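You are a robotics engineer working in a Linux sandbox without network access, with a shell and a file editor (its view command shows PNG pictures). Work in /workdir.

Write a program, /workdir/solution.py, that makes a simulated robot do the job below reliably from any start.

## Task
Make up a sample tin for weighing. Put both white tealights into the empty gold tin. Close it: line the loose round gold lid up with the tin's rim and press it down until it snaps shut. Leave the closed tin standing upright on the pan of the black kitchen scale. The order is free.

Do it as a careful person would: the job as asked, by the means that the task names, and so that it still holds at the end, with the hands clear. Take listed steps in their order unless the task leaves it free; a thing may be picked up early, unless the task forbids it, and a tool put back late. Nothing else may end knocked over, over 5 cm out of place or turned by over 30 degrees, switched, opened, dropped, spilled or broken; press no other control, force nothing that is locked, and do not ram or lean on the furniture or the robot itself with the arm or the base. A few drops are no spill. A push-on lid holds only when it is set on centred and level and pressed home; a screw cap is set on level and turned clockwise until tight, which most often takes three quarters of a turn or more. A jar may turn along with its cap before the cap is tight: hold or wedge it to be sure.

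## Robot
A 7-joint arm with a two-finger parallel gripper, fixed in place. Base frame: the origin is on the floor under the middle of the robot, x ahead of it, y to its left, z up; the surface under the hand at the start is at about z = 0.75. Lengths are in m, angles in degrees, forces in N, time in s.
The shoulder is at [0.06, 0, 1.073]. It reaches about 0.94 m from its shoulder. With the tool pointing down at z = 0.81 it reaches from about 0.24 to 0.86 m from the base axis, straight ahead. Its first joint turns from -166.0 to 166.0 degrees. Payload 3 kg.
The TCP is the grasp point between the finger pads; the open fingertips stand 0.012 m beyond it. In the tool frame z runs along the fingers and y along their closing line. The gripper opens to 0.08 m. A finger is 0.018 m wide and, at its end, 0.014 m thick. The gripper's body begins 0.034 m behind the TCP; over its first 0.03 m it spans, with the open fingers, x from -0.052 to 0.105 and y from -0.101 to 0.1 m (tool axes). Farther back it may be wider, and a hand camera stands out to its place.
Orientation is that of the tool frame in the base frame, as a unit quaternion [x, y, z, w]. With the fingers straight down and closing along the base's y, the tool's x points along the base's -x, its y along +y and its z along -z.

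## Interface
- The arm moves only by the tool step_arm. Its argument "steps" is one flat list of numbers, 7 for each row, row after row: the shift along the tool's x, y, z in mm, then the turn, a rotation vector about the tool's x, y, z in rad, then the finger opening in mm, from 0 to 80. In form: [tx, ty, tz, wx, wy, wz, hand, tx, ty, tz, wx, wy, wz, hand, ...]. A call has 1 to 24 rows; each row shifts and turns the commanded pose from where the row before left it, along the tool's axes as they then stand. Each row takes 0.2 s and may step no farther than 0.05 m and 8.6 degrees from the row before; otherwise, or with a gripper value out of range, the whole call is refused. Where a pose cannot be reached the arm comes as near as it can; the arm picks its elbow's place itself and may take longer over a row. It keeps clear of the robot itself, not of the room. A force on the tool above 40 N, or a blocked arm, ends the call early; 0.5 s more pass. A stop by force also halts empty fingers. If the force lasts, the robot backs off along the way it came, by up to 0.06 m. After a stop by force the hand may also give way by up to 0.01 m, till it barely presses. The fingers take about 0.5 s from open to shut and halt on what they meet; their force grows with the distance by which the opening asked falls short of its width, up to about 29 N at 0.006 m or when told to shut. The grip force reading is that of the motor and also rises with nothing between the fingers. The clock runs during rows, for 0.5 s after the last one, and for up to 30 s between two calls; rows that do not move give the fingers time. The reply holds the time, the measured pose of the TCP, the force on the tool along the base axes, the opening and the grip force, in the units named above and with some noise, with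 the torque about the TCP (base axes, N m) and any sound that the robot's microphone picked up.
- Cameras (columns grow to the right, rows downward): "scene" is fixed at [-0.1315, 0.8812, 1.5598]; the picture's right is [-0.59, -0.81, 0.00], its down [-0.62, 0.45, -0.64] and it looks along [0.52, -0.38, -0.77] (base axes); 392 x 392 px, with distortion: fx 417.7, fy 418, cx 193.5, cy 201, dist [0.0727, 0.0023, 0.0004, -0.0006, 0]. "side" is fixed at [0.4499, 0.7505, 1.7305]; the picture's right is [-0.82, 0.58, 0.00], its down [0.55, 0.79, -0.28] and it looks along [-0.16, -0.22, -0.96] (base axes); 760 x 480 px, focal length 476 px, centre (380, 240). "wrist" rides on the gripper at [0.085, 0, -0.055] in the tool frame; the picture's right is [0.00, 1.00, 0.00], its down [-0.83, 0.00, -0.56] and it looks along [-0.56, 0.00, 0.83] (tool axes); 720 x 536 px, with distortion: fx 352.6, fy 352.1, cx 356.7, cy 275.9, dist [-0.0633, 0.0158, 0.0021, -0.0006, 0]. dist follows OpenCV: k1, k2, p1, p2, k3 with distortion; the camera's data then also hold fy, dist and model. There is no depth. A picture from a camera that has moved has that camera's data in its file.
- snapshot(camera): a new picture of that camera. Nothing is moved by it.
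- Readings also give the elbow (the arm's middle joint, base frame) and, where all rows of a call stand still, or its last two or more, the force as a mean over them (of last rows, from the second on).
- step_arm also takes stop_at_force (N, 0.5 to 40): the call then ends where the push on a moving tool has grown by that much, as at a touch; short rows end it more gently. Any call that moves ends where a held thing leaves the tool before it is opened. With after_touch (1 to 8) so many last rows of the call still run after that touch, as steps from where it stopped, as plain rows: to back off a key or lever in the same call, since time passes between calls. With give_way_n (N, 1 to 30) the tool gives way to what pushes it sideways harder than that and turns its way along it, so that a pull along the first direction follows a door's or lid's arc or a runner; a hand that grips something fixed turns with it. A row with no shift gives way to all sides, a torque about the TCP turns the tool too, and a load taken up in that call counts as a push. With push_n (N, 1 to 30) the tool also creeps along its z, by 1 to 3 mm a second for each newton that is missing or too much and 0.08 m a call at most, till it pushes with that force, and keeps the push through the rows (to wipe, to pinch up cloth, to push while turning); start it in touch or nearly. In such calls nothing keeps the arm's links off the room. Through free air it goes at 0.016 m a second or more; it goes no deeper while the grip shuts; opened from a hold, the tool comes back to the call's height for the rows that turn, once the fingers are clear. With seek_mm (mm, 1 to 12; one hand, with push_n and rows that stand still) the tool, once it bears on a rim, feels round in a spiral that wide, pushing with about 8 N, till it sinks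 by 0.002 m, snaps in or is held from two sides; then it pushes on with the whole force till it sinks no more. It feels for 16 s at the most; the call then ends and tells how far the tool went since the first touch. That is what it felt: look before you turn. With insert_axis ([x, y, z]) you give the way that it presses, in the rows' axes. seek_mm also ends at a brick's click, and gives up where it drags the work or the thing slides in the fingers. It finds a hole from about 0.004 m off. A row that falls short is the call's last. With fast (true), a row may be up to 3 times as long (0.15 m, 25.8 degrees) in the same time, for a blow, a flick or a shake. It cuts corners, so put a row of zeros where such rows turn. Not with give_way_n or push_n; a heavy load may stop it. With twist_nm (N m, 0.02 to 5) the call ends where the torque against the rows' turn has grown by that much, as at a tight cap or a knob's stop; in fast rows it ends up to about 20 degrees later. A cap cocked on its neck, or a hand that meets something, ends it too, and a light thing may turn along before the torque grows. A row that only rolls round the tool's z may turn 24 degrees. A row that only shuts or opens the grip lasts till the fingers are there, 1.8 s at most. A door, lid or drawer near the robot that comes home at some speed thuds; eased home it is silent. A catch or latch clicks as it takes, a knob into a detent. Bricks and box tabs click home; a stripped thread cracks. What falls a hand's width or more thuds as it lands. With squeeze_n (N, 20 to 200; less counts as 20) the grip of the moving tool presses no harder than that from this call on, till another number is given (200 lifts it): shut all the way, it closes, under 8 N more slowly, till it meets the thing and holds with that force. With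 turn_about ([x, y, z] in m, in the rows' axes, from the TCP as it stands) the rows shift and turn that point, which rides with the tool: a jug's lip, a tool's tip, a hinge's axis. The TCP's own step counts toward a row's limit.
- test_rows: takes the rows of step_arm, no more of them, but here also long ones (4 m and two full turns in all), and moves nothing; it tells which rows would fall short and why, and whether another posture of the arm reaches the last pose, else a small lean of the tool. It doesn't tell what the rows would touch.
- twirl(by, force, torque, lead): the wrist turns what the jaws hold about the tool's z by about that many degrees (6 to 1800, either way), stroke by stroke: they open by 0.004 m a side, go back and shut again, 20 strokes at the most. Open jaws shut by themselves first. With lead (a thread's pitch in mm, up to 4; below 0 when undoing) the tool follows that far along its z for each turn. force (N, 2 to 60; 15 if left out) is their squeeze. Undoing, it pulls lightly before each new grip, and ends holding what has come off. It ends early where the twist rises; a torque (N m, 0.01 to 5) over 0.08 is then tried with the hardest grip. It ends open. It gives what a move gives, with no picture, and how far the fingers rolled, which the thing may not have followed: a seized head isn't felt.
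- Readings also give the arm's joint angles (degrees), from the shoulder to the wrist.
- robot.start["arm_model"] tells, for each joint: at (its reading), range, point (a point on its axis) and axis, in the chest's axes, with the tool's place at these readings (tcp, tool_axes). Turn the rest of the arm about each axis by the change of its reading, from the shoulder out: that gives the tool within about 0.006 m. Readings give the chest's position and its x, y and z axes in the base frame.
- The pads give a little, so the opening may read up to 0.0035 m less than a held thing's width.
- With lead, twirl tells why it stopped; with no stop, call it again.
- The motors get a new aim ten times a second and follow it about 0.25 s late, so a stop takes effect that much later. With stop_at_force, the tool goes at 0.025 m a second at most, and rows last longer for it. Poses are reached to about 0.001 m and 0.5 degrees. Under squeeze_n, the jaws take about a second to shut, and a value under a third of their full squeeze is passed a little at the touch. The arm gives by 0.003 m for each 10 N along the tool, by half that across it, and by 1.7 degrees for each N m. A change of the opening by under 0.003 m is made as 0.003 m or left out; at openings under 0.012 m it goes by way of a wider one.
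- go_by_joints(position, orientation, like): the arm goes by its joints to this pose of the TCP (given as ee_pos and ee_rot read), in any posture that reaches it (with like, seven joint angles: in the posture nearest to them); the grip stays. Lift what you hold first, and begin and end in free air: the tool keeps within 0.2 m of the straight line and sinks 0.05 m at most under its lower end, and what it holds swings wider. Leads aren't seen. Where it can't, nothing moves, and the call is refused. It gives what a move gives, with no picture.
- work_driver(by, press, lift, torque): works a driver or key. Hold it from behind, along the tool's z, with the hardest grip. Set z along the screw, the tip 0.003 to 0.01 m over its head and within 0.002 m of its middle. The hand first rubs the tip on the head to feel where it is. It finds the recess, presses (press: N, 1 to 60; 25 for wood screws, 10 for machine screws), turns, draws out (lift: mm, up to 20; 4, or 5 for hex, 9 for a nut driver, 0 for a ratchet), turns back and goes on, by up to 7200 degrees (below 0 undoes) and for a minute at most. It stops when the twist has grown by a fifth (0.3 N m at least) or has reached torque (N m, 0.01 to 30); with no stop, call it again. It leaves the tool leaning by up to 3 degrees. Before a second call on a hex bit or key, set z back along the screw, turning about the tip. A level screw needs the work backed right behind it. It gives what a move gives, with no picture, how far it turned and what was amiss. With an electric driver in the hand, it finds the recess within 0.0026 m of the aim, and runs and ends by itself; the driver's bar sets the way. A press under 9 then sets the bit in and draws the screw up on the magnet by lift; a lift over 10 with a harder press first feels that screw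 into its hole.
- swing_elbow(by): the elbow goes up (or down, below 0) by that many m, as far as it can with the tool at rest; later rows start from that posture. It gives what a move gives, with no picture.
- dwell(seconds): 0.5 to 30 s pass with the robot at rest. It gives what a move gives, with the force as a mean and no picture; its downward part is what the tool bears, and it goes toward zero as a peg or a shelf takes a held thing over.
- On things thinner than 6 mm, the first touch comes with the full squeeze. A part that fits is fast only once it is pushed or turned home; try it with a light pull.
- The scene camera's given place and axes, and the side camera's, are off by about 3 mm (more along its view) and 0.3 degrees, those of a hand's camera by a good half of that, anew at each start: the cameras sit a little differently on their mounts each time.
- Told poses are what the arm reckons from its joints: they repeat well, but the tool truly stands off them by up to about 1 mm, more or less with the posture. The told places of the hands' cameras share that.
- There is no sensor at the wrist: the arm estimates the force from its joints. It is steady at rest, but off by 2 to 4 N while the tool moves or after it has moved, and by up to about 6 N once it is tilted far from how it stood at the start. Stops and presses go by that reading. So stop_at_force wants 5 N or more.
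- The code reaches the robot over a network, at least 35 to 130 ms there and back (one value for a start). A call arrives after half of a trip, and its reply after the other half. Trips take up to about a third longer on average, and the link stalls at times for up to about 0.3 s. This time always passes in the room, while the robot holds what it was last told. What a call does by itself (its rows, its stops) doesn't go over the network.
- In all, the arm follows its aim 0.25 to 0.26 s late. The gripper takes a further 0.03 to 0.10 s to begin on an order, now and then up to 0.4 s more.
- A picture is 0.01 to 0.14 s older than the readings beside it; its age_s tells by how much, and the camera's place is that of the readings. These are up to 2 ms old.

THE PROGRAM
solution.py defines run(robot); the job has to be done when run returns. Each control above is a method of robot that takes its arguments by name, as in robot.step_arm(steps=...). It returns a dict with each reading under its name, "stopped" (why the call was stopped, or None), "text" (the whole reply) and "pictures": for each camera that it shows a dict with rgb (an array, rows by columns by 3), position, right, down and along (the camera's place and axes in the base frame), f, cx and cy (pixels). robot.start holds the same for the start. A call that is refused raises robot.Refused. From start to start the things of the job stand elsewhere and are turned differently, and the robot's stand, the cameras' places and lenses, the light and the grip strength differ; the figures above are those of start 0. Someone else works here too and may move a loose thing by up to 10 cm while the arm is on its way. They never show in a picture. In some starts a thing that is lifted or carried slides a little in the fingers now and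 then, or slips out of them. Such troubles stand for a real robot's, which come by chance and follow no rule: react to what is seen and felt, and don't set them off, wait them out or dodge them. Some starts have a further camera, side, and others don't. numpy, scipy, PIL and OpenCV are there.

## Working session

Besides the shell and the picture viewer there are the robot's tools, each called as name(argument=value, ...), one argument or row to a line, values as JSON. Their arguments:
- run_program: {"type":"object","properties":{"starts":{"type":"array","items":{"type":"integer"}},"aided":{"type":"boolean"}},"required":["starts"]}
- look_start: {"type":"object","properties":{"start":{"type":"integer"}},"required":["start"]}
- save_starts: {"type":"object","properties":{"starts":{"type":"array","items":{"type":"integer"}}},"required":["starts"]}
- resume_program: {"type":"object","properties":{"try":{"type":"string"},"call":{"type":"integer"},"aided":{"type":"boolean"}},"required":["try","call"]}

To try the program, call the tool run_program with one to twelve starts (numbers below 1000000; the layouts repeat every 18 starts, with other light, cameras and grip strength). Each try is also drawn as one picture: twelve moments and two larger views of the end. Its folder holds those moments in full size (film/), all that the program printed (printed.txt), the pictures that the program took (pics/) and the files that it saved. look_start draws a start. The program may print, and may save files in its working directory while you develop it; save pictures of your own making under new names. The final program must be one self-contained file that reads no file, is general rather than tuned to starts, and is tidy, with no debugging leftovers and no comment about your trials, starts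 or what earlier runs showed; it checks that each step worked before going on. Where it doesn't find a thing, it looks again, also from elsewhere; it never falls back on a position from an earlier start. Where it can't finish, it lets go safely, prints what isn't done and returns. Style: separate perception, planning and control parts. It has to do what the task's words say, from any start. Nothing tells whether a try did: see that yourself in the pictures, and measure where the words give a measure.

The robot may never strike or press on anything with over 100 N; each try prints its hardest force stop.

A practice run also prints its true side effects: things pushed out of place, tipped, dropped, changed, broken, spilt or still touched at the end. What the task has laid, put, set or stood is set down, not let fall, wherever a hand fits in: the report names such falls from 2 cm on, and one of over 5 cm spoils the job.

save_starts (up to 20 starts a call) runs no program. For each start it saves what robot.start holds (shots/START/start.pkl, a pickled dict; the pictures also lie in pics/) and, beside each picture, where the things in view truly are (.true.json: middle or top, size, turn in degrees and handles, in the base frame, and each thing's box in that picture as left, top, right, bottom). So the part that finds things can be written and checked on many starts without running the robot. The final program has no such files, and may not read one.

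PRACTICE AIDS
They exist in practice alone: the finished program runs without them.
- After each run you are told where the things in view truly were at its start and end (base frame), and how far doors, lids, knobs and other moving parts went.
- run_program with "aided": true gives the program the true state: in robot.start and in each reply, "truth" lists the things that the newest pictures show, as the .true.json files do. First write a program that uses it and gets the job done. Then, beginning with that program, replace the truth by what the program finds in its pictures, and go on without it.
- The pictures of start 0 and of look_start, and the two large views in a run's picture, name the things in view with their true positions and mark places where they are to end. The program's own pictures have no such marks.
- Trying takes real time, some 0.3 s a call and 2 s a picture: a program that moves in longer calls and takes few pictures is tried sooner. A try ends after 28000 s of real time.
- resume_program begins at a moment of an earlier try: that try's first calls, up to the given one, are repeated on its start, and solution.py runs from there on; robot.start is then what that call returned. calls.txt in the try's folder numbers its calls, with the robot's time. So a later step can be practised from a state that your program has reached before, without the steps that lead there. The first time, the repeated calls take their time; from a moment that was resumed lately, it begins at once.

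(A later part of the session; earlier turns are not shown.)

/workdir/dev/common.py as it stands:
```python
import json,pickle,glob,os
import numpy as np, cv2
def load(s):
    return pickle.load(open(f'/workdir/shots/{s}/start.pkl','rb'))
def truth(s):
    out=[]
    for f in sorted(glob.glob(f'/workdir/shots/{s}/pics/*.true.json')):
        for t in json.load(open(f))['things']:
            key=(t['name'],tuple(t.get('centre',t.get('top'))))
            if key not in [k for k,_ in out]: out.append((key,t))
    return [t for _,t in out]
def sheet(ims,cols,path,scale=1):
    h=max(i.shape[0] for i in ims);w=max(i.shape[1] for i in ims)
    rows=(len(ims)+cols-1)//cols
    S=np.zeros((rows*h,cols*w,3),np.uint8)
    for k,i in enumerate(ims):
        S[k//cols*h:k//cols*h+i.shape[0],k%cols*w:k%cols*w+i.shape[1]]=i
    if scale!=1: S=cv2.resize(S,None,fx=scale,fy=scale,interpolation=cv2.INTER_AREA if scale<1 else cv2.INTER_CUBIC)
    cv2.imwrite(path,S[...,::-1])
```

View /workdir/dev/a.png

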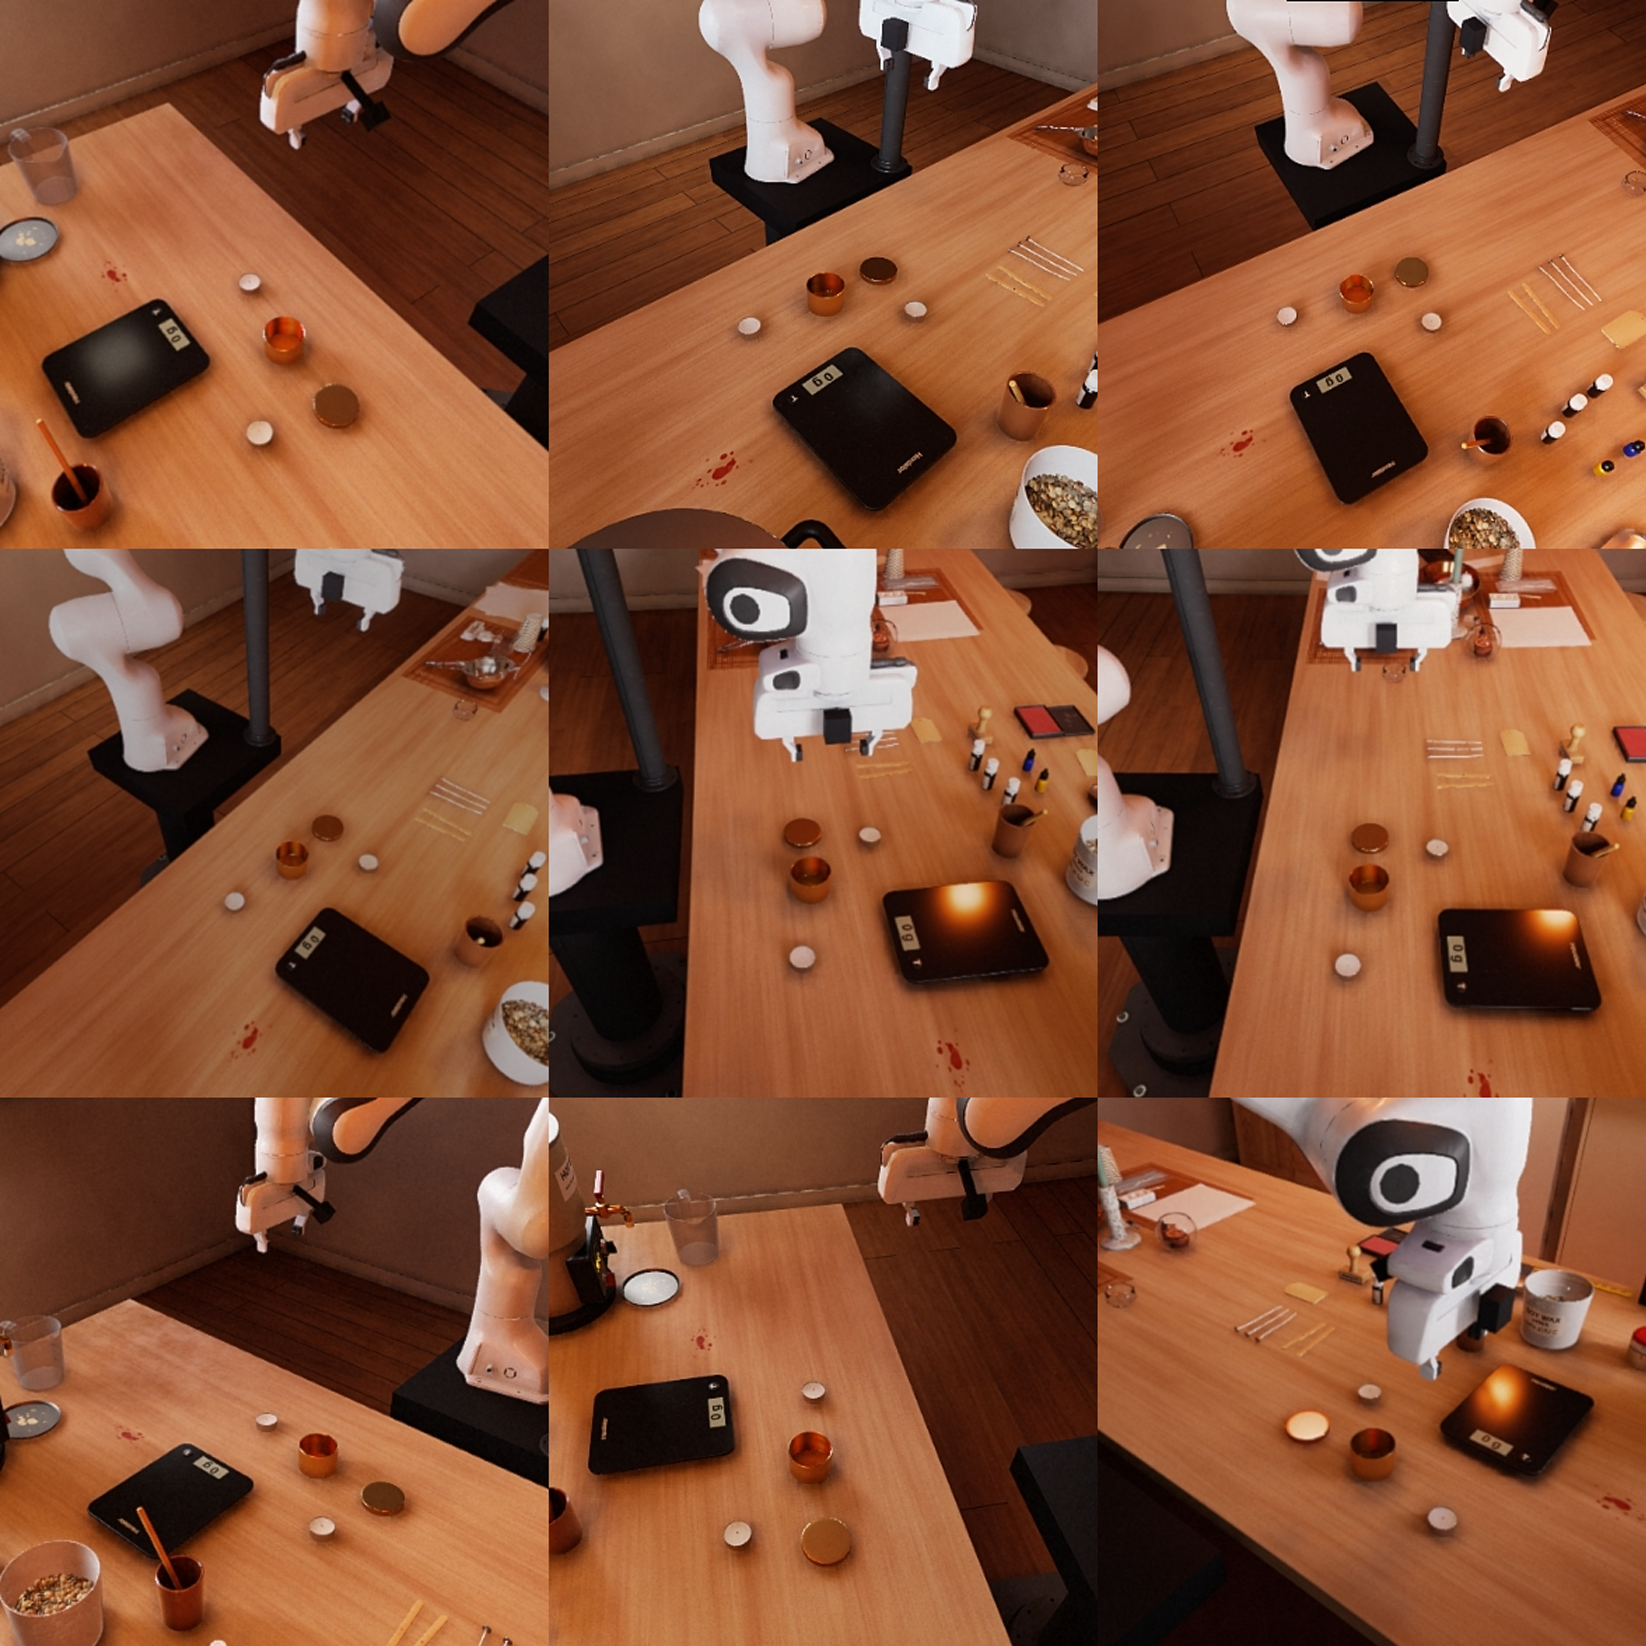

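View /workdir/dev/b.png

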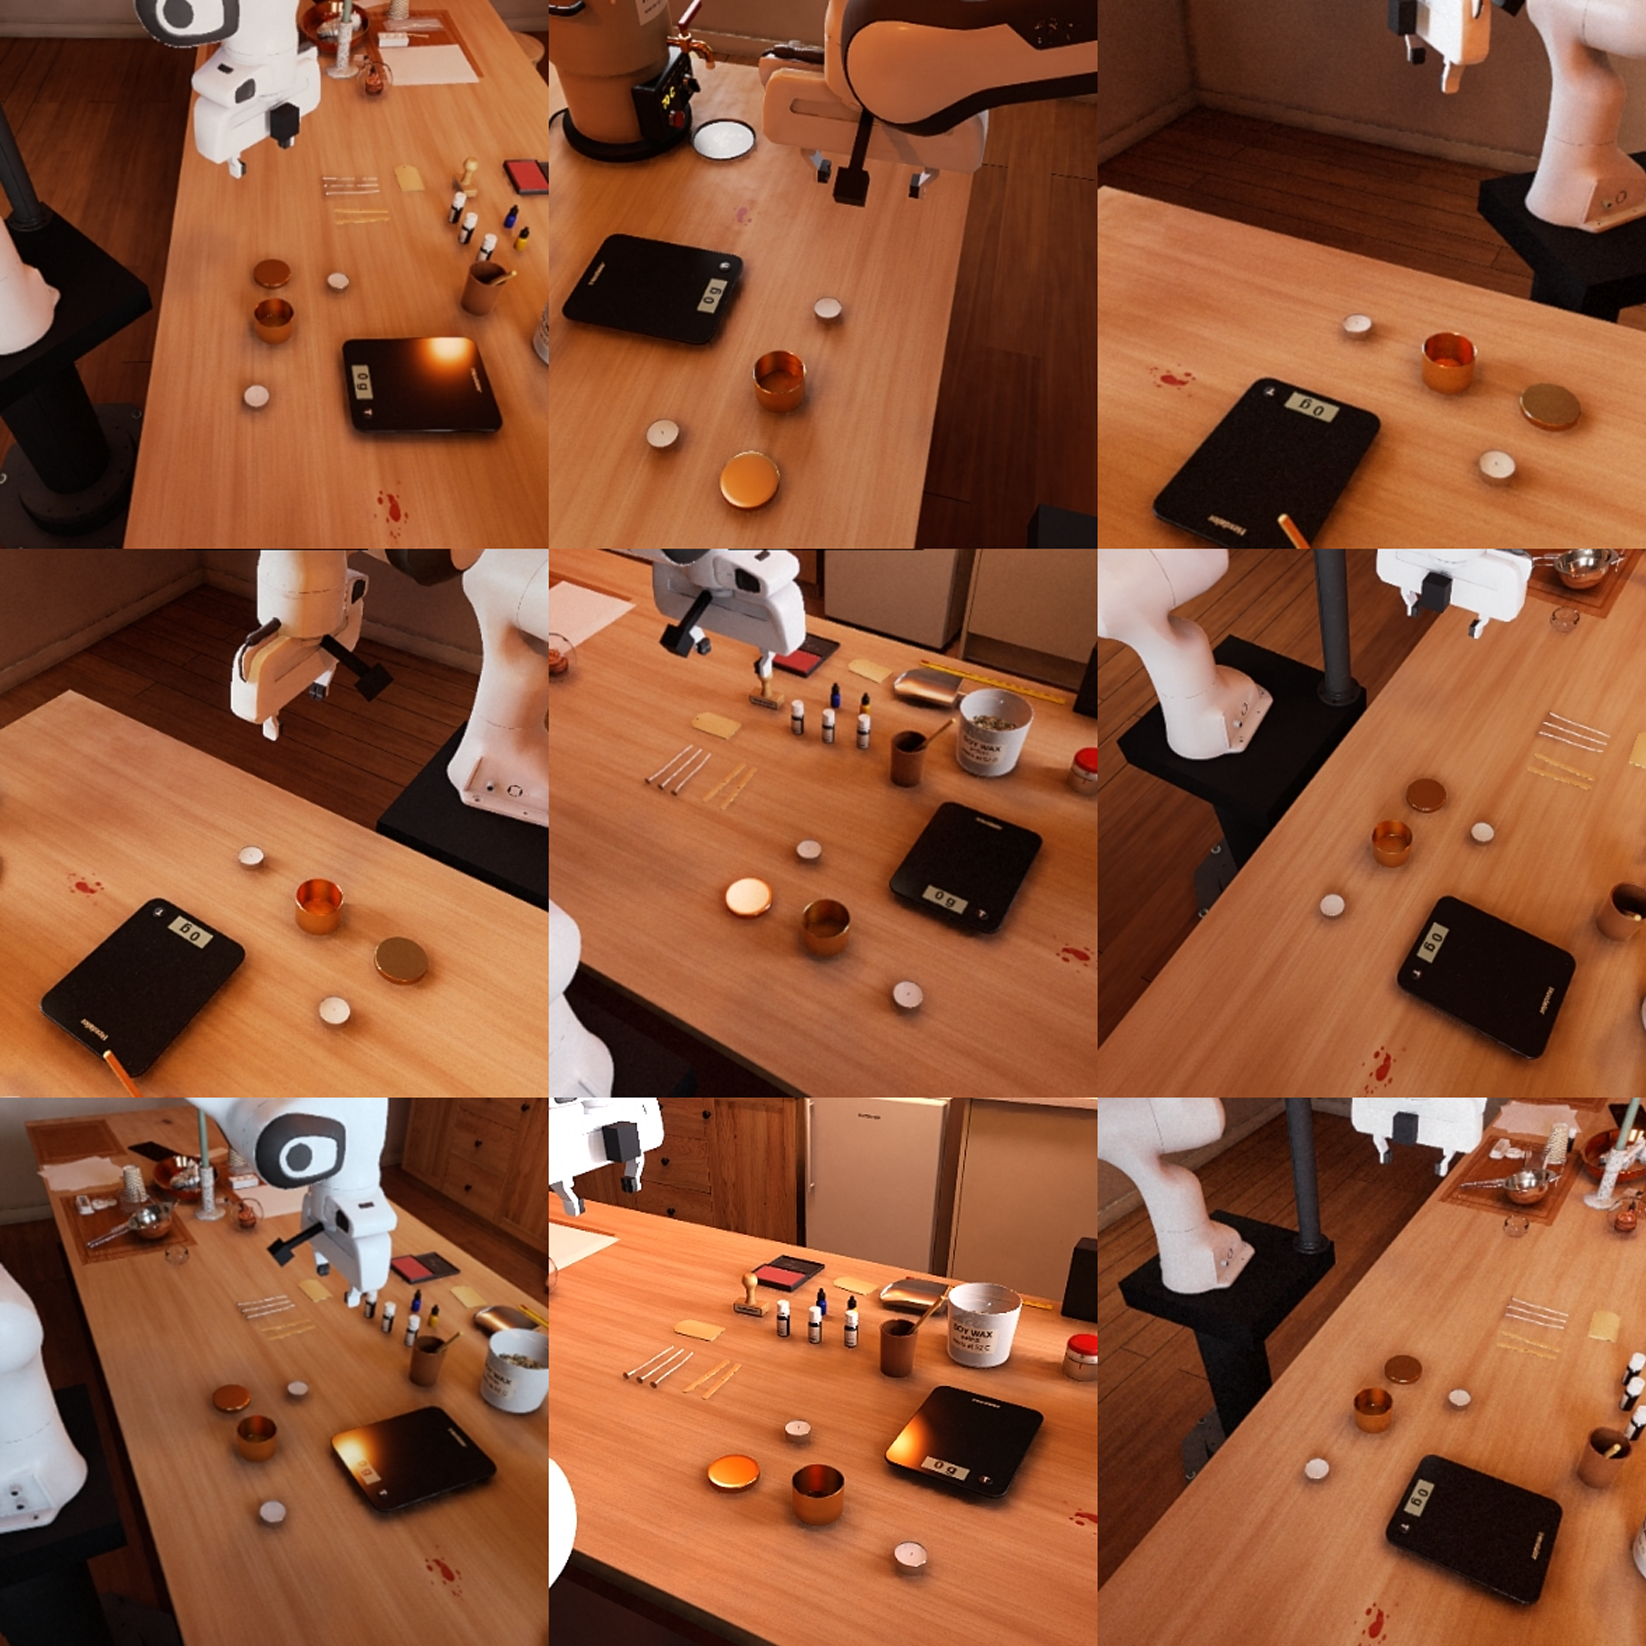

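View /workdir/dev/c.png

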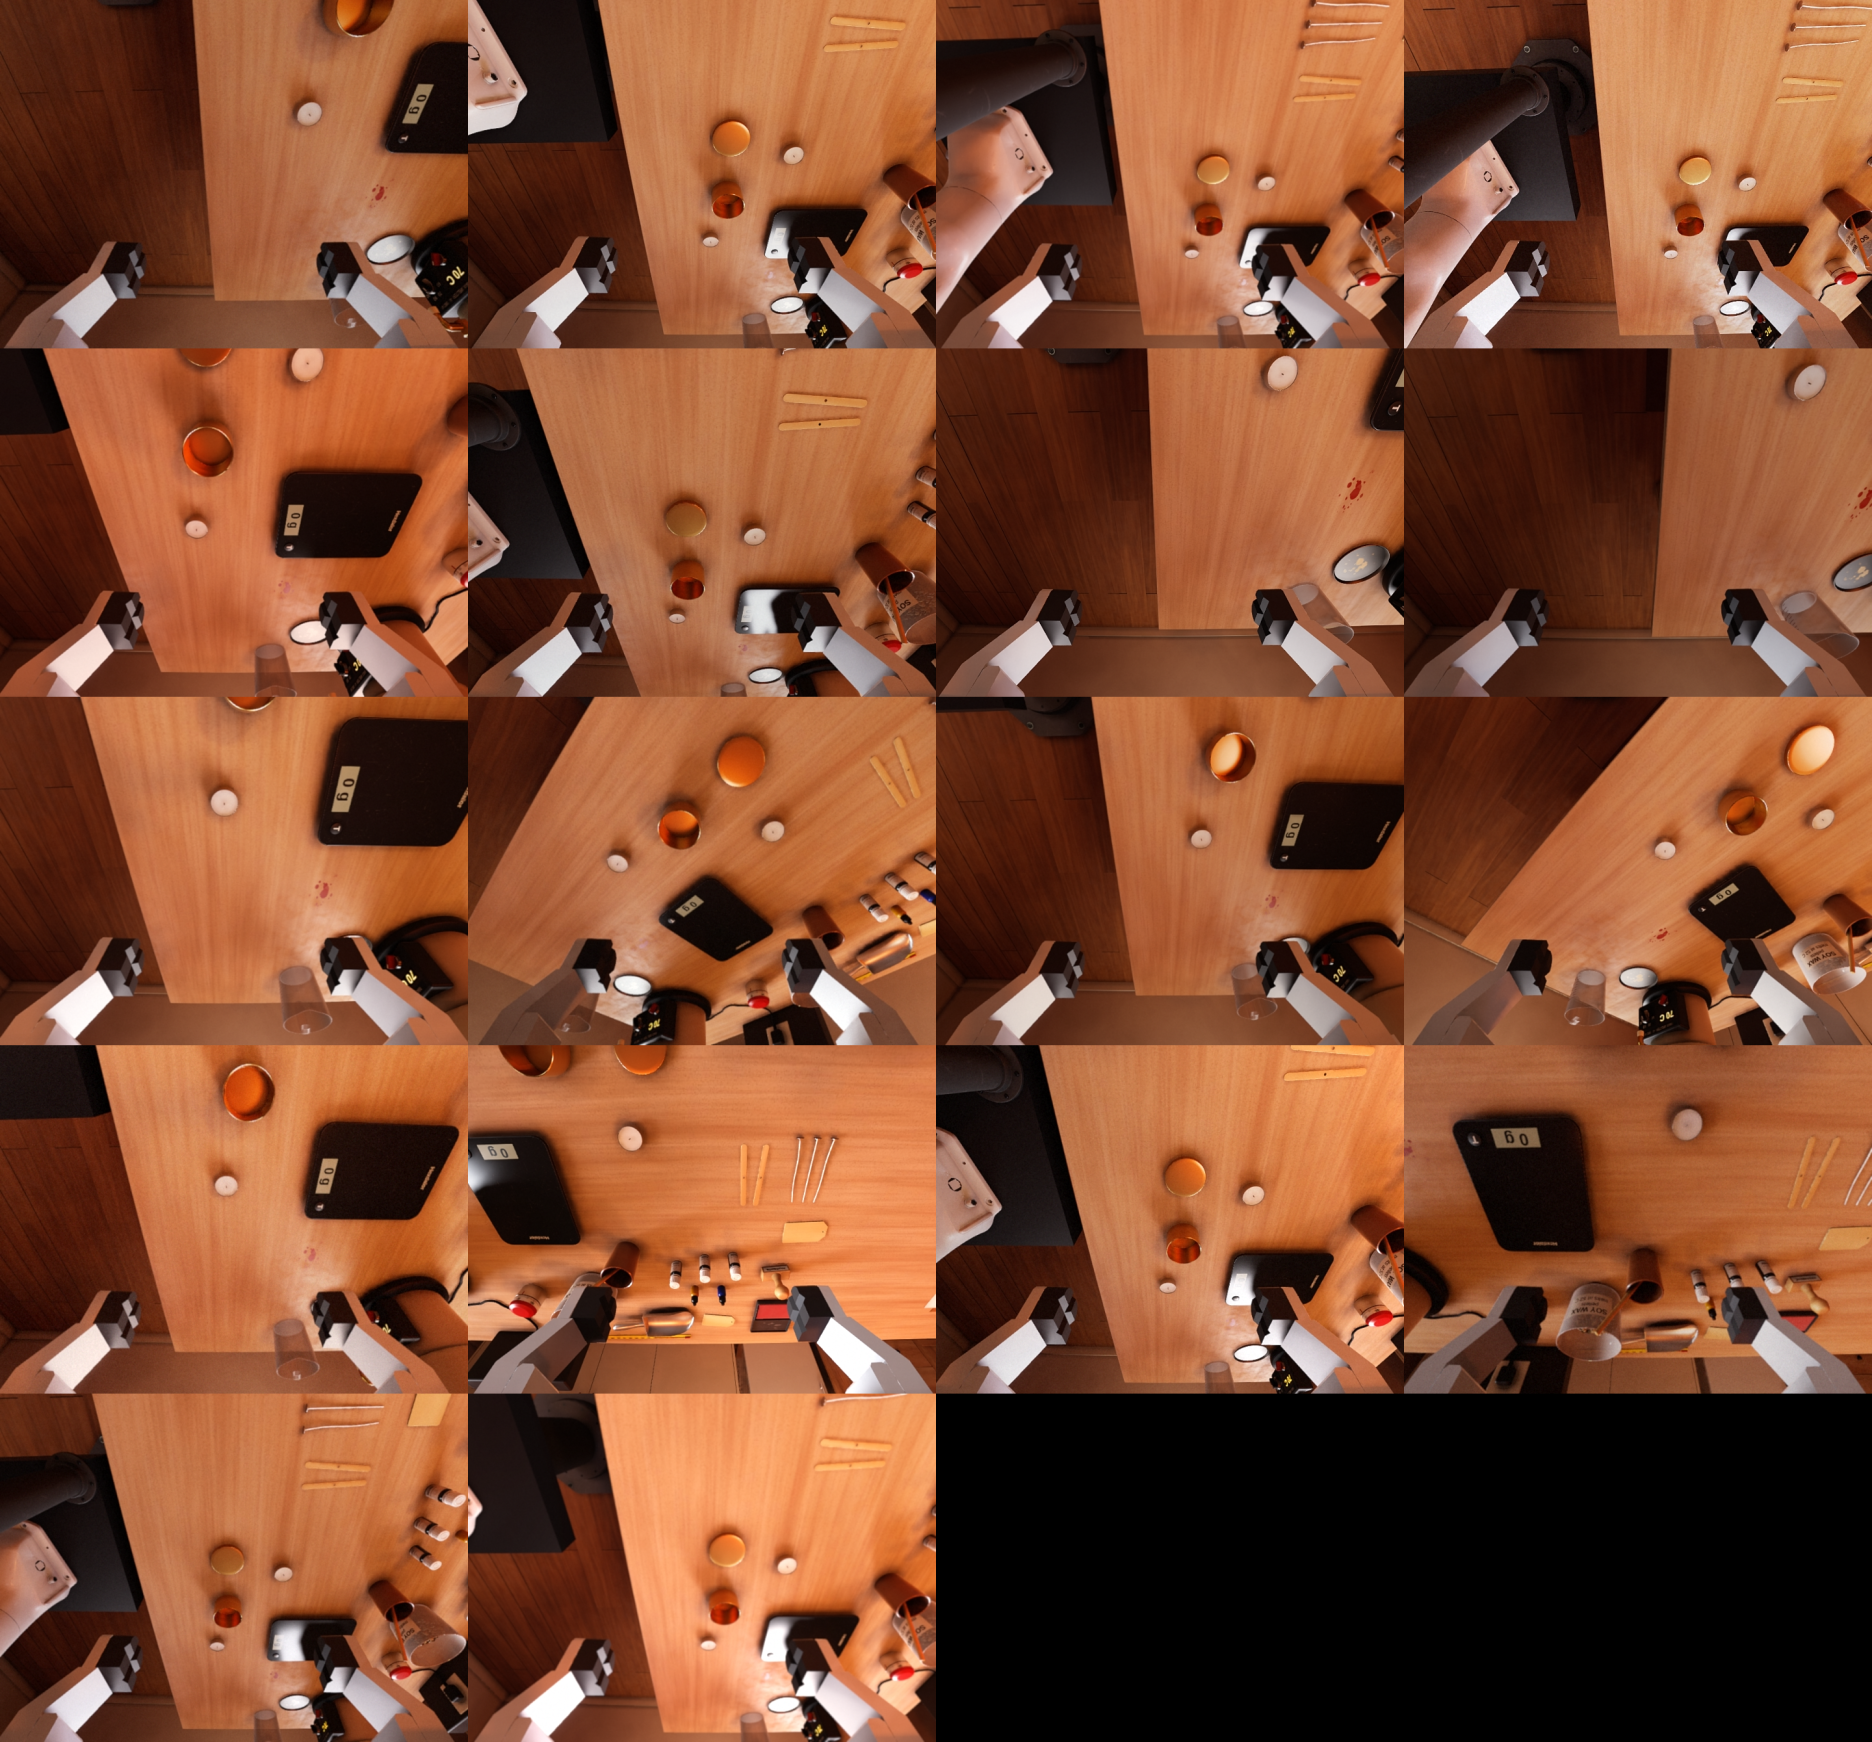

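View /workdir/dev/d.png

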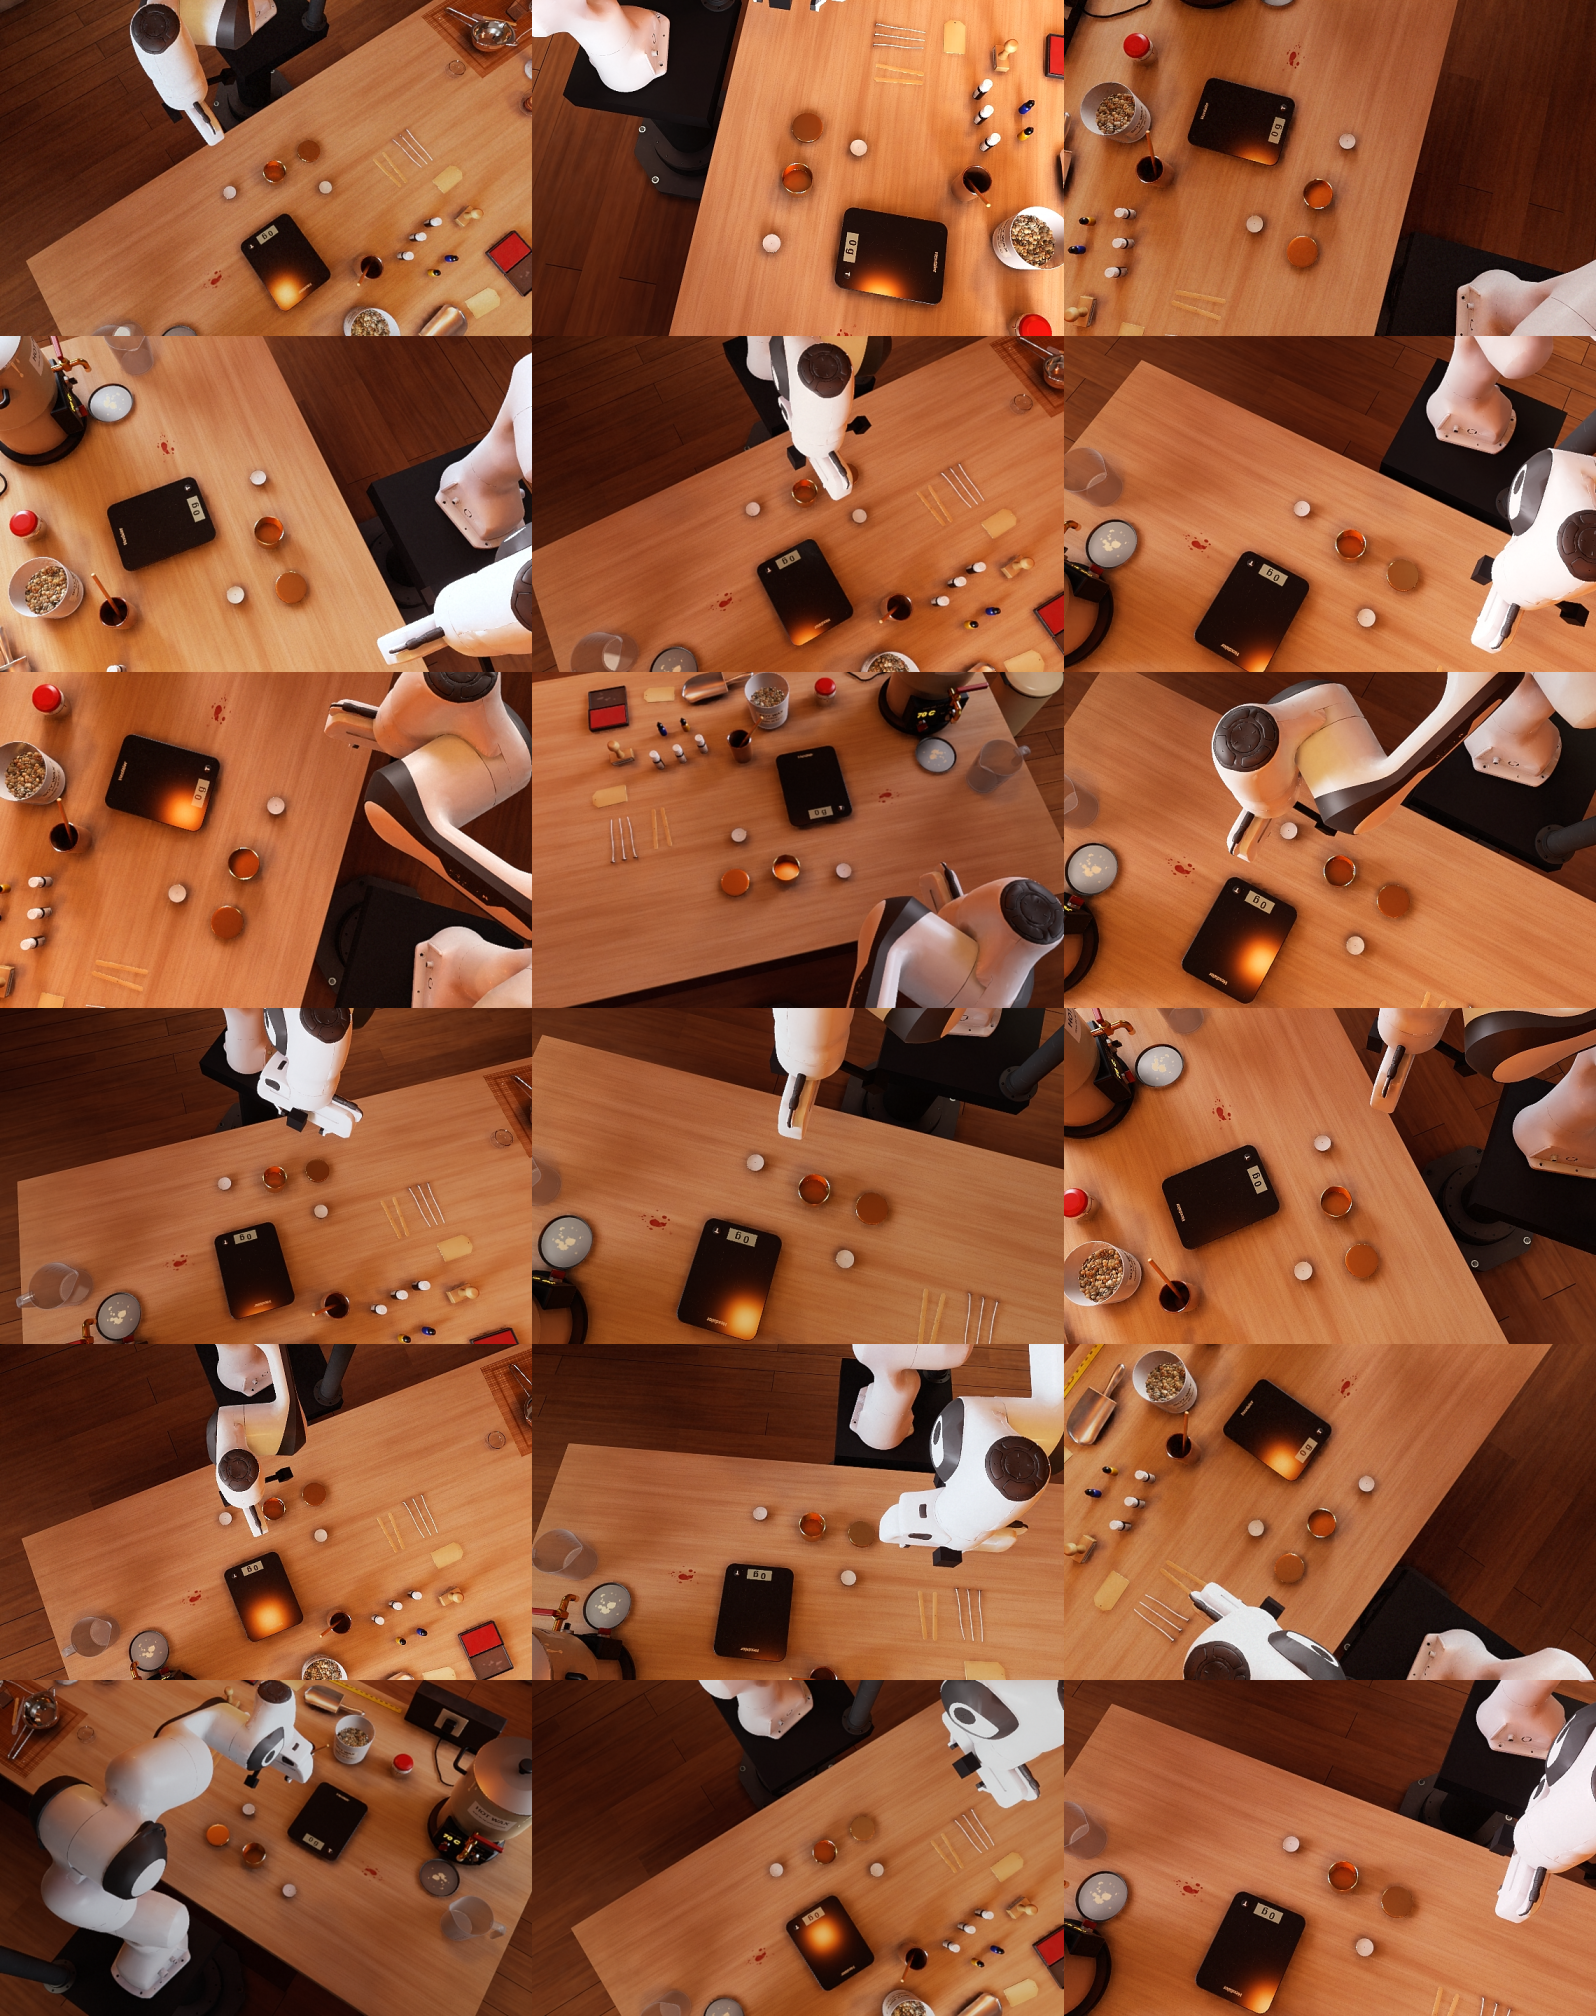

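save_starts(
  starts=[18,19,20,21,22,23,24,25,26,27,28,29,30,31,32,33,34,35,36,37],
)

```text
shots/18: start.pkl, pics/000_scene.true.json, pics/000_wrist.true.json, pics/000_side.true.json
shots/19: start.pkl, pics/000_scene.true.json, pics/000_wrist.true.json, pics/000_side.true.json
shots/20: start.pkl, pics/000_scene.true.json, pics/000_wrist.true.json, pics/000_side.true.json
shots/21: start.pkl, pics/000_scene.true.json, pics/000_wrist.true.json, pics/000_side.true.json
shots/22: start.pkl, pics/000_scene.true.json, pics/000_wrist.true.json, pics/000_side.true.json
shots/23: start.pkl, pics/000_scene.true.json, pics/000_wrist.true.json, pics/000_side.true.json
shots/24: start.pkl, pics/000_scene.true.json, pics/000_wrist.true.json, pics/000_side.true.json
shots/25: start.pkl, pics/000_scene.true.json, pics/000_wrist.true.json, pics/000_side.true.json
shots/26: start.pkl, pics/000_scene.true.json, pics/000_wrist.true.json, pics/000_side.true.json
shots/27: start.pkl, pics/000_scene.true.json, pics/000_wrist.true.json, pics/000_side.true.json
shots/28: start.pkl, pics/000_scene.true.json, pics/000_wrist.true.json, pics/000_side.true.json
shots/29: start.pkl, pics/000_scene.true.json, pics/000_wrist.true.json, pics/000_side.true.json
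shots/30: start.pkl, pics/000_scene.true.json, pics/000_wrist.true.json, pics/000_side.true.json
shots/31: start.pkl, pics/000_scene.true.json, pics/000_wrist.true.json, pics/000_side.true.json
shots/32: start.pkl, pics/000_scene.true.json, pics/000_wrist.true.json, pics/000_side.true.json
shots/33: start.pkl, pics/000_scene.true.json, pics/000_wrist.true.json, pics/000_side.true.json
shots/34: start.pkl, pics/000_scene.true.json, pics/000_wrist.true.json, pics/000_side.true.json
shots/35: start.pkl, pics/000_scene.true.json, pics/000_wrist.true.json, pics/000_side.true.json
shots/36: start.pkl, pics/000_scene.true.json, pics/000_wrist.true.json, pics/000_side.true.json
shots/37: start.pkl, pics/000_scene.true.json, pics/000_wrist.true.json, pics/000_side.true.json
```

```bash
cd /workdir; cat > dev/base.py <<'E'
import pickle
import numpy as np
from scipy.spatial.transform import Rotation as Rot
np.set_printoptions(precision=4,suppress=True,linewidth=200)

def orient(yaw, tilt=0.0):
    return Rot.from_euler('z', yaw).as_matrix() @ Rot.from_euler('y', -tilt).as_matrix() @ np.diag([-1., 1, -1])

class A:
    def __init__(s, robot):
        s.r = robot; s.take(robot.start); s.hand = 80 if robot.start['gripper_width']>0.078 else 0; s.n=0
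    def take(s, d, tag=None):
        s.d = d; s.p = np.array(d['ee_pos']); s.R = Rot.from_quat(d['ee_rot']).as_matrix()
        if tag:
            extra=[l for l in d['text'].split('\n') if l.split(':')[0] not in ('time_s','ee_pos','ee_rot','ft_force','ft_torque','gripper_width','finger_force','joint angles','elbow','chest position','chest axes')]
            print(tag, 't',d['time_s'], s.p, 'F',d['ft_force'],'T',d['ft_torque'], 'w',d['gripper_width'], d['finger_force'], d['stopped'], list(d['pictures']), extra)
        return d
    def move(s, p, R=None, hand=None, step=0.04, tag='move', still=1, **kw):
        R = s.R if R is None else R
        if hand is not None: s.hand = hand
        p = np.array(p, float)
        rv = Rot.from_matrix(s.R.T @ R).as_rotvec()
        n = int(max(1, np.ceil(np.linalg.norm(p - s.p) / step), np.ceil(np.linalg.norm(rv) / 0.14)))
        rows = []; Rc = s.R
        for i in range(n):
            rows.append([*(Rc.T @ (p - s.p) / n * 1000), *(rv / n), s.hand])
            Rc = Rc @ Rot.from_rotvec(rv / n).as_matrix()
        rows += [[0]*6+[s.hand]]*still
        for i in range(0, len(rows), 24):
            d = s.take(s.r.step_arm(steps=[float(v) for r in rows[i:i+24] for v in r], **kw), tag)
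            if d['stopped']: break
        print('     err mm', (s.p-p)*1000, 'deg', np.degrees(Rot.from_matrix(s.R.T@R).as_rotvec()))
        return d
    def grip(s, hand, n=2, tag='grip', **kw):
        s.hand = hand
        return s.take(s.r.step_arm(steps=([0.]*6+[float(hand)])*n, **kw), tag)
    def snap(s, cam, name):
        d = s.r.snapshot(camera=cam)
        pickle.dump(d, open(f'{s.n:02d}_{name}_{cam}.pkl','wb')); s.n+=1
        return d
def find(tr,name): return [np.array(t.get('centre',t.get('top'))) for t in tr if t['name']==name]
def az(p): return np.arctan2(p[1],p[0]-0.06)
E
cat dev/base.py > solution.py; cat >> solution.py <<'E'
def run(robot):
    a=A(robot); tr=robot.start['truth']; print(tr)
    if isinstance(tr,dict): tr=tr['things']
    tin=find(tr,'candle tin')[0]; lid=find(tr,'tin lid')[0]; tl=find(tr,'tealight'); pan=find(tr,'kitchen scale pan')[0]
    R=orient(az(tin))
    for k,t in enumerate(tl):
        a.move([t[0],t[1],0.90],R); a.snap('wrist','tl_hi')
        a.move([t[0],t[1],0.81],R); d=a.snap('wrist','tl_lo'); print(d.keys(), d['truth'])
        a.move([t[0],t[1],0.75+0.010+0.012],R,hand=56,step=0.02)
        a.snap('wrist','tl_at')
        a.grip(0,3)
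        a.move([t[0],t[1],0.84],R,step=0.02); a.snap('wrist','tl_held')
        a.move([tin[0],tin[1],0.83],R); a.move([tin[0],tin[1],0.83],R); d=a.snap('wrist','tl_over');print(d['truth'])
        a.move([tin[0],tin[1],0.775+k*0.016],R,step=0.003,stop_at_force=6); d=a.snap('wrist','tl_in');print(d['truth']); a.snap('scene','tl_in');a.snap('side','tl_in')
        a.grip(42,3); d=a.snap('wrist','tl_rel');print(d['truth'])
        a.move([tin[0],tin[1],0.87],R,step=0.02); a.grip(80); d=a.snap('wrist','tl_done');print(d['truth'])
    t=lid
    a.move([t[0],t[1],0.90],R); a.snap('wrist','lid_hi')
    a.move([t[0],t[1],0.81],R); a.snap('wrist','lid_lo')
    a.move([t[0],t[1],0.75+0.002+0.012],R,step=0.01); a.snap('wrist','lid_at')
    a.grip(0,3)
    a.move([t[0],t[1],0.83],R,step=0.02); d=a.snap('wrist','lid_held');print(d['truth'])
    d=a.snap('scene','lid_held');tin=find(d['truth'],'candle tin')[0]
    a.move([tin[0],tin[1],0.82],R); a.move([tin[0],tin[1],0.818],R); d=a.snap('wrist','lid_over');print(d['truth'])
    a.move([tin[0],tin[1],0.79],R,step=0.002,stop_at_force=6); d=a.snap('wrist','lid_touch');print(d['truth'])
    a.grip(0,12,push_n=25,seek_mm=4); d=a.snap('wrist','lid_pressed');print(d['truth'])
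    a.move(a.p+[0,0,0.02],R,step=0.005);d=a.snap('wrist','lid_pull');print(d['truth']);a.snap('scene','lid_pull')
    a.move(a.p-[0,0,0.03],R,step=0.003,stop_at_force=6)
    a.grip(80,3)
    a.move([tin[0],tin[1],0.87],R,step=0.02); d=a.snap('wrist','closed');print(d['truth'])
E
cd dev; python3 - <<'E'
from common import *
for s in range(18,38):
    print(s,list(load(s)['pictures']),[(t['centre'][:2],t['yaw']) for t in sorted(truth(s),key=lambda t:t['name']) if t['name'] in('candle tin','tin lid','tealight')], load(s)['pictures']['wrist']['f'],load(s)['pictures']['scene']['f'],load(s)['pictures']['scene']['rgb'].shape)
E
```

```text
18 ['scene', 'wrist', 'side'] [([0.28, 0.55], 0.0), ([0.42, 0.52], 0.0), ([0.18, 0.67], 0.0)] 352.6 419.0 (392, 392, 3)
19 ['scene', 'wrist', 'side'] [([0.28, 0.45], 0.0), ([0.42, 0.42], 0.0), ([0.18, 0.57], 0.0), ([0.15, 0.45], 0.0)] 352.6 525.4 (392, 392, 3)
20 ['scene', 'wrist', 'side'] [([0.18, 0.45], 0.0), ([0.32, 0.42], 0.0), ([0.08, 0.57], 0.0), ([0.05, 0.45], 0.0)] 352.6 445.7 (392, 392, 3)
21 ['scene', 'wrist', 'side'] [([0.13, 0.5], 0.0), ([0.27, 0.47], 0.0), ([0.03, 0.62], 0.0), ([0.0, 0.5], 0.0)] 352.6 432.5 (392, 392, 3)
22 ['scene', 'wrist', 'side'] [([0.18, 0.45], 0.0), ([0.32, 0.42], 0.0), ([0.08, 0.57], 0.0), ([0.05, 0.45], 0.0)] 352.6 406.9 (392, 392, 3)
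23 ['scene', 'wrist', 'side'] [([0.13, 0.45], 0.0), ([0.27, 0.42], 0.0), ([0.03, 0.57], 0.0), ([0.0, 0.45], 0.0)] 352.6 461.9 (392, 392, 3)
24 ['scene', 'wrist', 'side'] [([0.13, 0.5], 0.0), ([0.27, 0.47], 0.0), ([0.03, 0.62], 0.0)] 352.6 489.1 (392, 392, 3)
25 ['scene', 'wrist', 'side'] [([0.18, 0.55], 0.0), ([0.32, 0.52], 0.0), ([0.08, 0.67], 0.0), ([0.05, 0.55], 0.0)] 352.6 430.3 (392, 392, 3)
26 ['scene', 'wrist', 'side'] [([0.23, 0.45], 0.0), ([0.37, 0.42], 0.0), ([0.13, 0.57], 0.0), ([0.1, 0.45], 0.0)] 352.6 377.2 (392, 392, 3)
27 ['scene', 'wrist', 'side'] [([0.41, 0.297], -45.0), ([0.488, 0.177], -45.0), ([0.424, 0.453], -45.0)] 352.6 489.5 (392, 392, 3)
28 ['scene', 'wrist', 'side'] [([0.23, 0.55], 0.0), ([0.37, 0.52], 0.0), ([0.13, 0.67], 0.0)] 352.6 492.7 (392, 392, 3)
29 ['scene', 'wrist', 'side'] [([0.445, 0.333], -45.0), ([0.523, 0.212], -45.0), ([0.459, 0.488], -45.0), ([0.353, 0.424], -45.0)] 352.6 518.8 (392, 392, 3)
30 ['scene', 'wrist', 'side'] [([0.13, 0.45], 0.0), ([0.27, 0.42], 0.0), ([0.03, 0.57], 0.0)] 352.6 420.8 (392, 392, 3)
31 ['scene', 'wrist', 'side'] [([0.4, -0.18], -90.0), ([0.37, -0.32], -90.0), ([0.52, -0.08], -90.0), ([0.4, -0.05], -90.0)] 352.6 409.4 (392, 392, 3)
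32 ['scene', 'wrist', 'side'] [([0.13, 0.45], 0.0), ([0.27, 0.42], 0.0), ([0.03, 0.57], 0.0), ([0.0, 0.45], 0.0)] 352.6 412.3 (392, 392, 3)
33 ['scene', 'wrist', 'side'] [([0.4, -0.08], -90.0), ([0.37, -0.22], -90.0), ([0.52, 0.02], -90.0), ([0.4, 0.05], -90.0)] 352.6 448.6 (392, 392, 3)
34 ['scene', 'wrist', 'side'] [([0.13, 0.45], 0.0), ([0.27, 0.42], 0.0), ([0.03, 0.57], 0.0), ([0.0, 0.45], 0.0)] 352.6 385.2 (392, 392, 3)
35 ['scene', 'wrist', 'side'] [([0.28, 0.55], 0.0), ([0.42, 0.52], 0.0), ([0.18, 0.67], 0.0), ([0.15, 0.55], 0.0)] 352.6 458.6 (392, 392, 3)
36 ['scene', 'wrist', 'side'] [([0.28, 0.55], 0.0), ([0.42, 0.52], 0.0), ([0.18, 0.67], 0.0)] 352.6 403.4 (392, 392, 3)
37 ['scene', 'wrist', 'side'] [([0.28, 0.45], 0.0), ([0.42, 0.42], 0.0), ([0.18, 0.57], 0.0), ([0.15, 0.45], 0.0)] 352.6 460.0 (392, 392, 3)
```

run_program(
  starts=[0],
  aided=true,
)

```text
start 0: the program ran to its end; ended at 74 s after 66 calls; force stops 0; side effects: none; picture: runs/003_start0/film.png
truly, at the start (base frame, m): tealight middle [0.42, 0.52, 0.758], turned 0.0 degrees; candle tin middle [0.28, 0.55, 0.773], turned 0.0 degrees; tealight middle [0.18, 0.67, 0.758], turned 0.0 degrees; kitchen scale pan top [0.4, 0.788, 0.768], turned 0.0 degrees; kitchen scale tare button middle [0.455, 0.684, 0.769], slid to -0.0 (shut 0.0, open 0.002); tin lid middle [0.15, 0.55, 0.755], turned 0.0 degrees
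truly, at the end (base frame, m): candle tin middle [0.277, 0.549, 0.773], turned 5.0 degrees; kitchen scale pan top [0.4, 0.788, 0.768], turned 0.0 degrees; tin lid middle [0.277, 0.55, 0.795], turned -7.0 degrees; kitchen scale tare button middle [0.455, 0.684, 0.769], slid to -0.0 (shut 0.0, open 0.002); kitchen scale middle [0.4, 0.77, 0.759], turned 0.0 degrees; wooden wick holder middle [-0.005, 0.74, 0.751], turned 95.0 degrees; stirring stick middle [0.253, 0.91, 0.829], turned 0.0 degrees; stirrer pot middle [0.23, 0.91, 0.79], turned 0.0 degrees; wooden wick holder middle [-0.035, 0.74, 0.751], turned 88.0 degrees; short candle wick middle [-0.095, 0.73, 0.756], turned 96.0 degrees; fragrance bottle cap middle [0.124, 0.949, 0.805], turned 14.0 degrees; fragrance bottle middle [0.124, 0.949, 0.779], turned 14.0 degrees; fragrance bottle cap middle [0.062, 0.931, 0.805], turned 2.0 degrees; short candle wick middle [-0.12, 0.73, 0.756], turned 93.0 degrees; fragrance bottle middle [0.062, 0.931, 0.779], turned 2.0 degrees
truly, parts that move: kitchen scale tare button slides from 0 (shut) to 2 (open) mm: -0 at the start, -0 to -0 on the way, -0 at the end
 0.08 0.0 None [] ['mean force: [-1.46, -1.92, 0.0]', "joints allow a turn about the tool's z of: [150.0, -250.0]"]
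move t 73.8 [0.2766 0.5516 0.8696] F [-0.8, -1.0, -1.6] T [0.09, -0.09, 0.02] w 0.08 0.1 None [] ["joints allow a turn about the tool's z of: [150.0, -240.0]"]
     err mm [-0.4 -0.4 -0.4] deg [-0.3182  0.0613  0.0395]
[{'name': 'candle tin', 'centre': [0.277, 0.549, 0.773], 'size': [0.066, 0.066, 0.046], 'yaw': 5.0, 'tilt': 0, 'foot_top_z': [0.75, 0.796]}, {'name': 'kitchen scale pan', 'top': [0.4, 0.788, 0.768], 'size': [0.146, 0.14], 'yaw': 0.0}, {'name': 'tin lid', 'centre': [0.277, 0.55, 0.795], 'size': [0.072, 0.07, 0.011], 'yaw': -7.0, 'tilt': 0, 'foot_top_z': [0.789, 0.8]}, {'name': 'kitchen scale tare button', 'centre': [0.455, 0.684, 0.769], 'handles': [[0.455, 0.684, 0.771]], 'moves': 'slides', 'axis': [0.0, 0.0, -1.0], 'now': -0.0, 'shut_open': [0.0, 0.002]}, {'name': 'kitchen scale', 'centre': [0.4, 0.77, 0.759], 'size': [0.17, 0.22, 0.018], 'yaw': 0.0, 'tilt': 0, 'foot_top_z': [0.75, 0.768]}, {'name': 'wooden wick holder', 'centre': [-0.005, 0.74, 0.751], 'size': [0.116, 0.01, 0.002], 'yaw': 95.0, 'tilt': 0, 'foot_top_z': [0.75, 0.752]}, {'name': 'stirring stick', 'centre': [0.253, 0.91, 0.829], 'size': [0.008, 0.008, 0.17], 'yaw': 0.0, 'tilt': 32, 'foot_top_z': [0.755, 0.903]}, {'name': 'stirrer pot', 'centre': [0.23, 0.91, 0.79], 'size': [0.062, 0.06, 0.08], 'yaw': 0.0, 'tilt': 0, 'foot_top_z': [0.75, 0.83]}, {'name': 'wooden wick holder', 'centre': [-0.035, 0.74, 0.751], 'size': [0.116, 0.01, 0.002], 'yaw': 88.0, 'tilt': 0, 'foot_top_z': [0.75, 0.752]}, {'name': 'short candle wick', 'centre': [-0.095, 0.73, 0.756], 'size': [0.12, 0.012, 0.012], 'yaw': 96.0, 'tilt': 0, 'foot_top_z': [0.75, 0.762]}, {'name': 'fragrance bottle cap', 'centre': [0.124, 0.949, 0.805], 'size': [0.021, 0.021, 0.018], 'yaw': 14.0, 'tilt': 0, 'foot_top_z': [0.796, 0.814]}, {'name':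 'fragrance bottle', 'centre': [0.124, 0.949, 0.779], 'size': [0.024, 0.024, 0.058], 'yaw': 14.0, 'tilt': 0, 'foot_top_z': [0.75, 0.808]}, {'name': 'fragrance bottle cap', 'centre': [0.062, 0.931, 0.805], 'size': [0.021, 0.021, 0.018], 'yaw': 2.0, 'tilt': 0, 'foot_top_z': [0.796, 0.814]}, {'name': 'short candle wick', 'centre': [-0.12, 0.73, 0.756], 'size': [0.12, 0.012, 0.012], 'yaw': 93.0, 'tilt': 0, 'foot_top_z': [0.75, 0.762]}, {'name': 'fragrance bottle', 'centre': [0.062, 0.931, 0.779], 'size': [0.024, 0.024, 0.058], 'yaw': 2.0, 'tilt': 0, 'foot_top_z': [0.75, 0.808]}]
```

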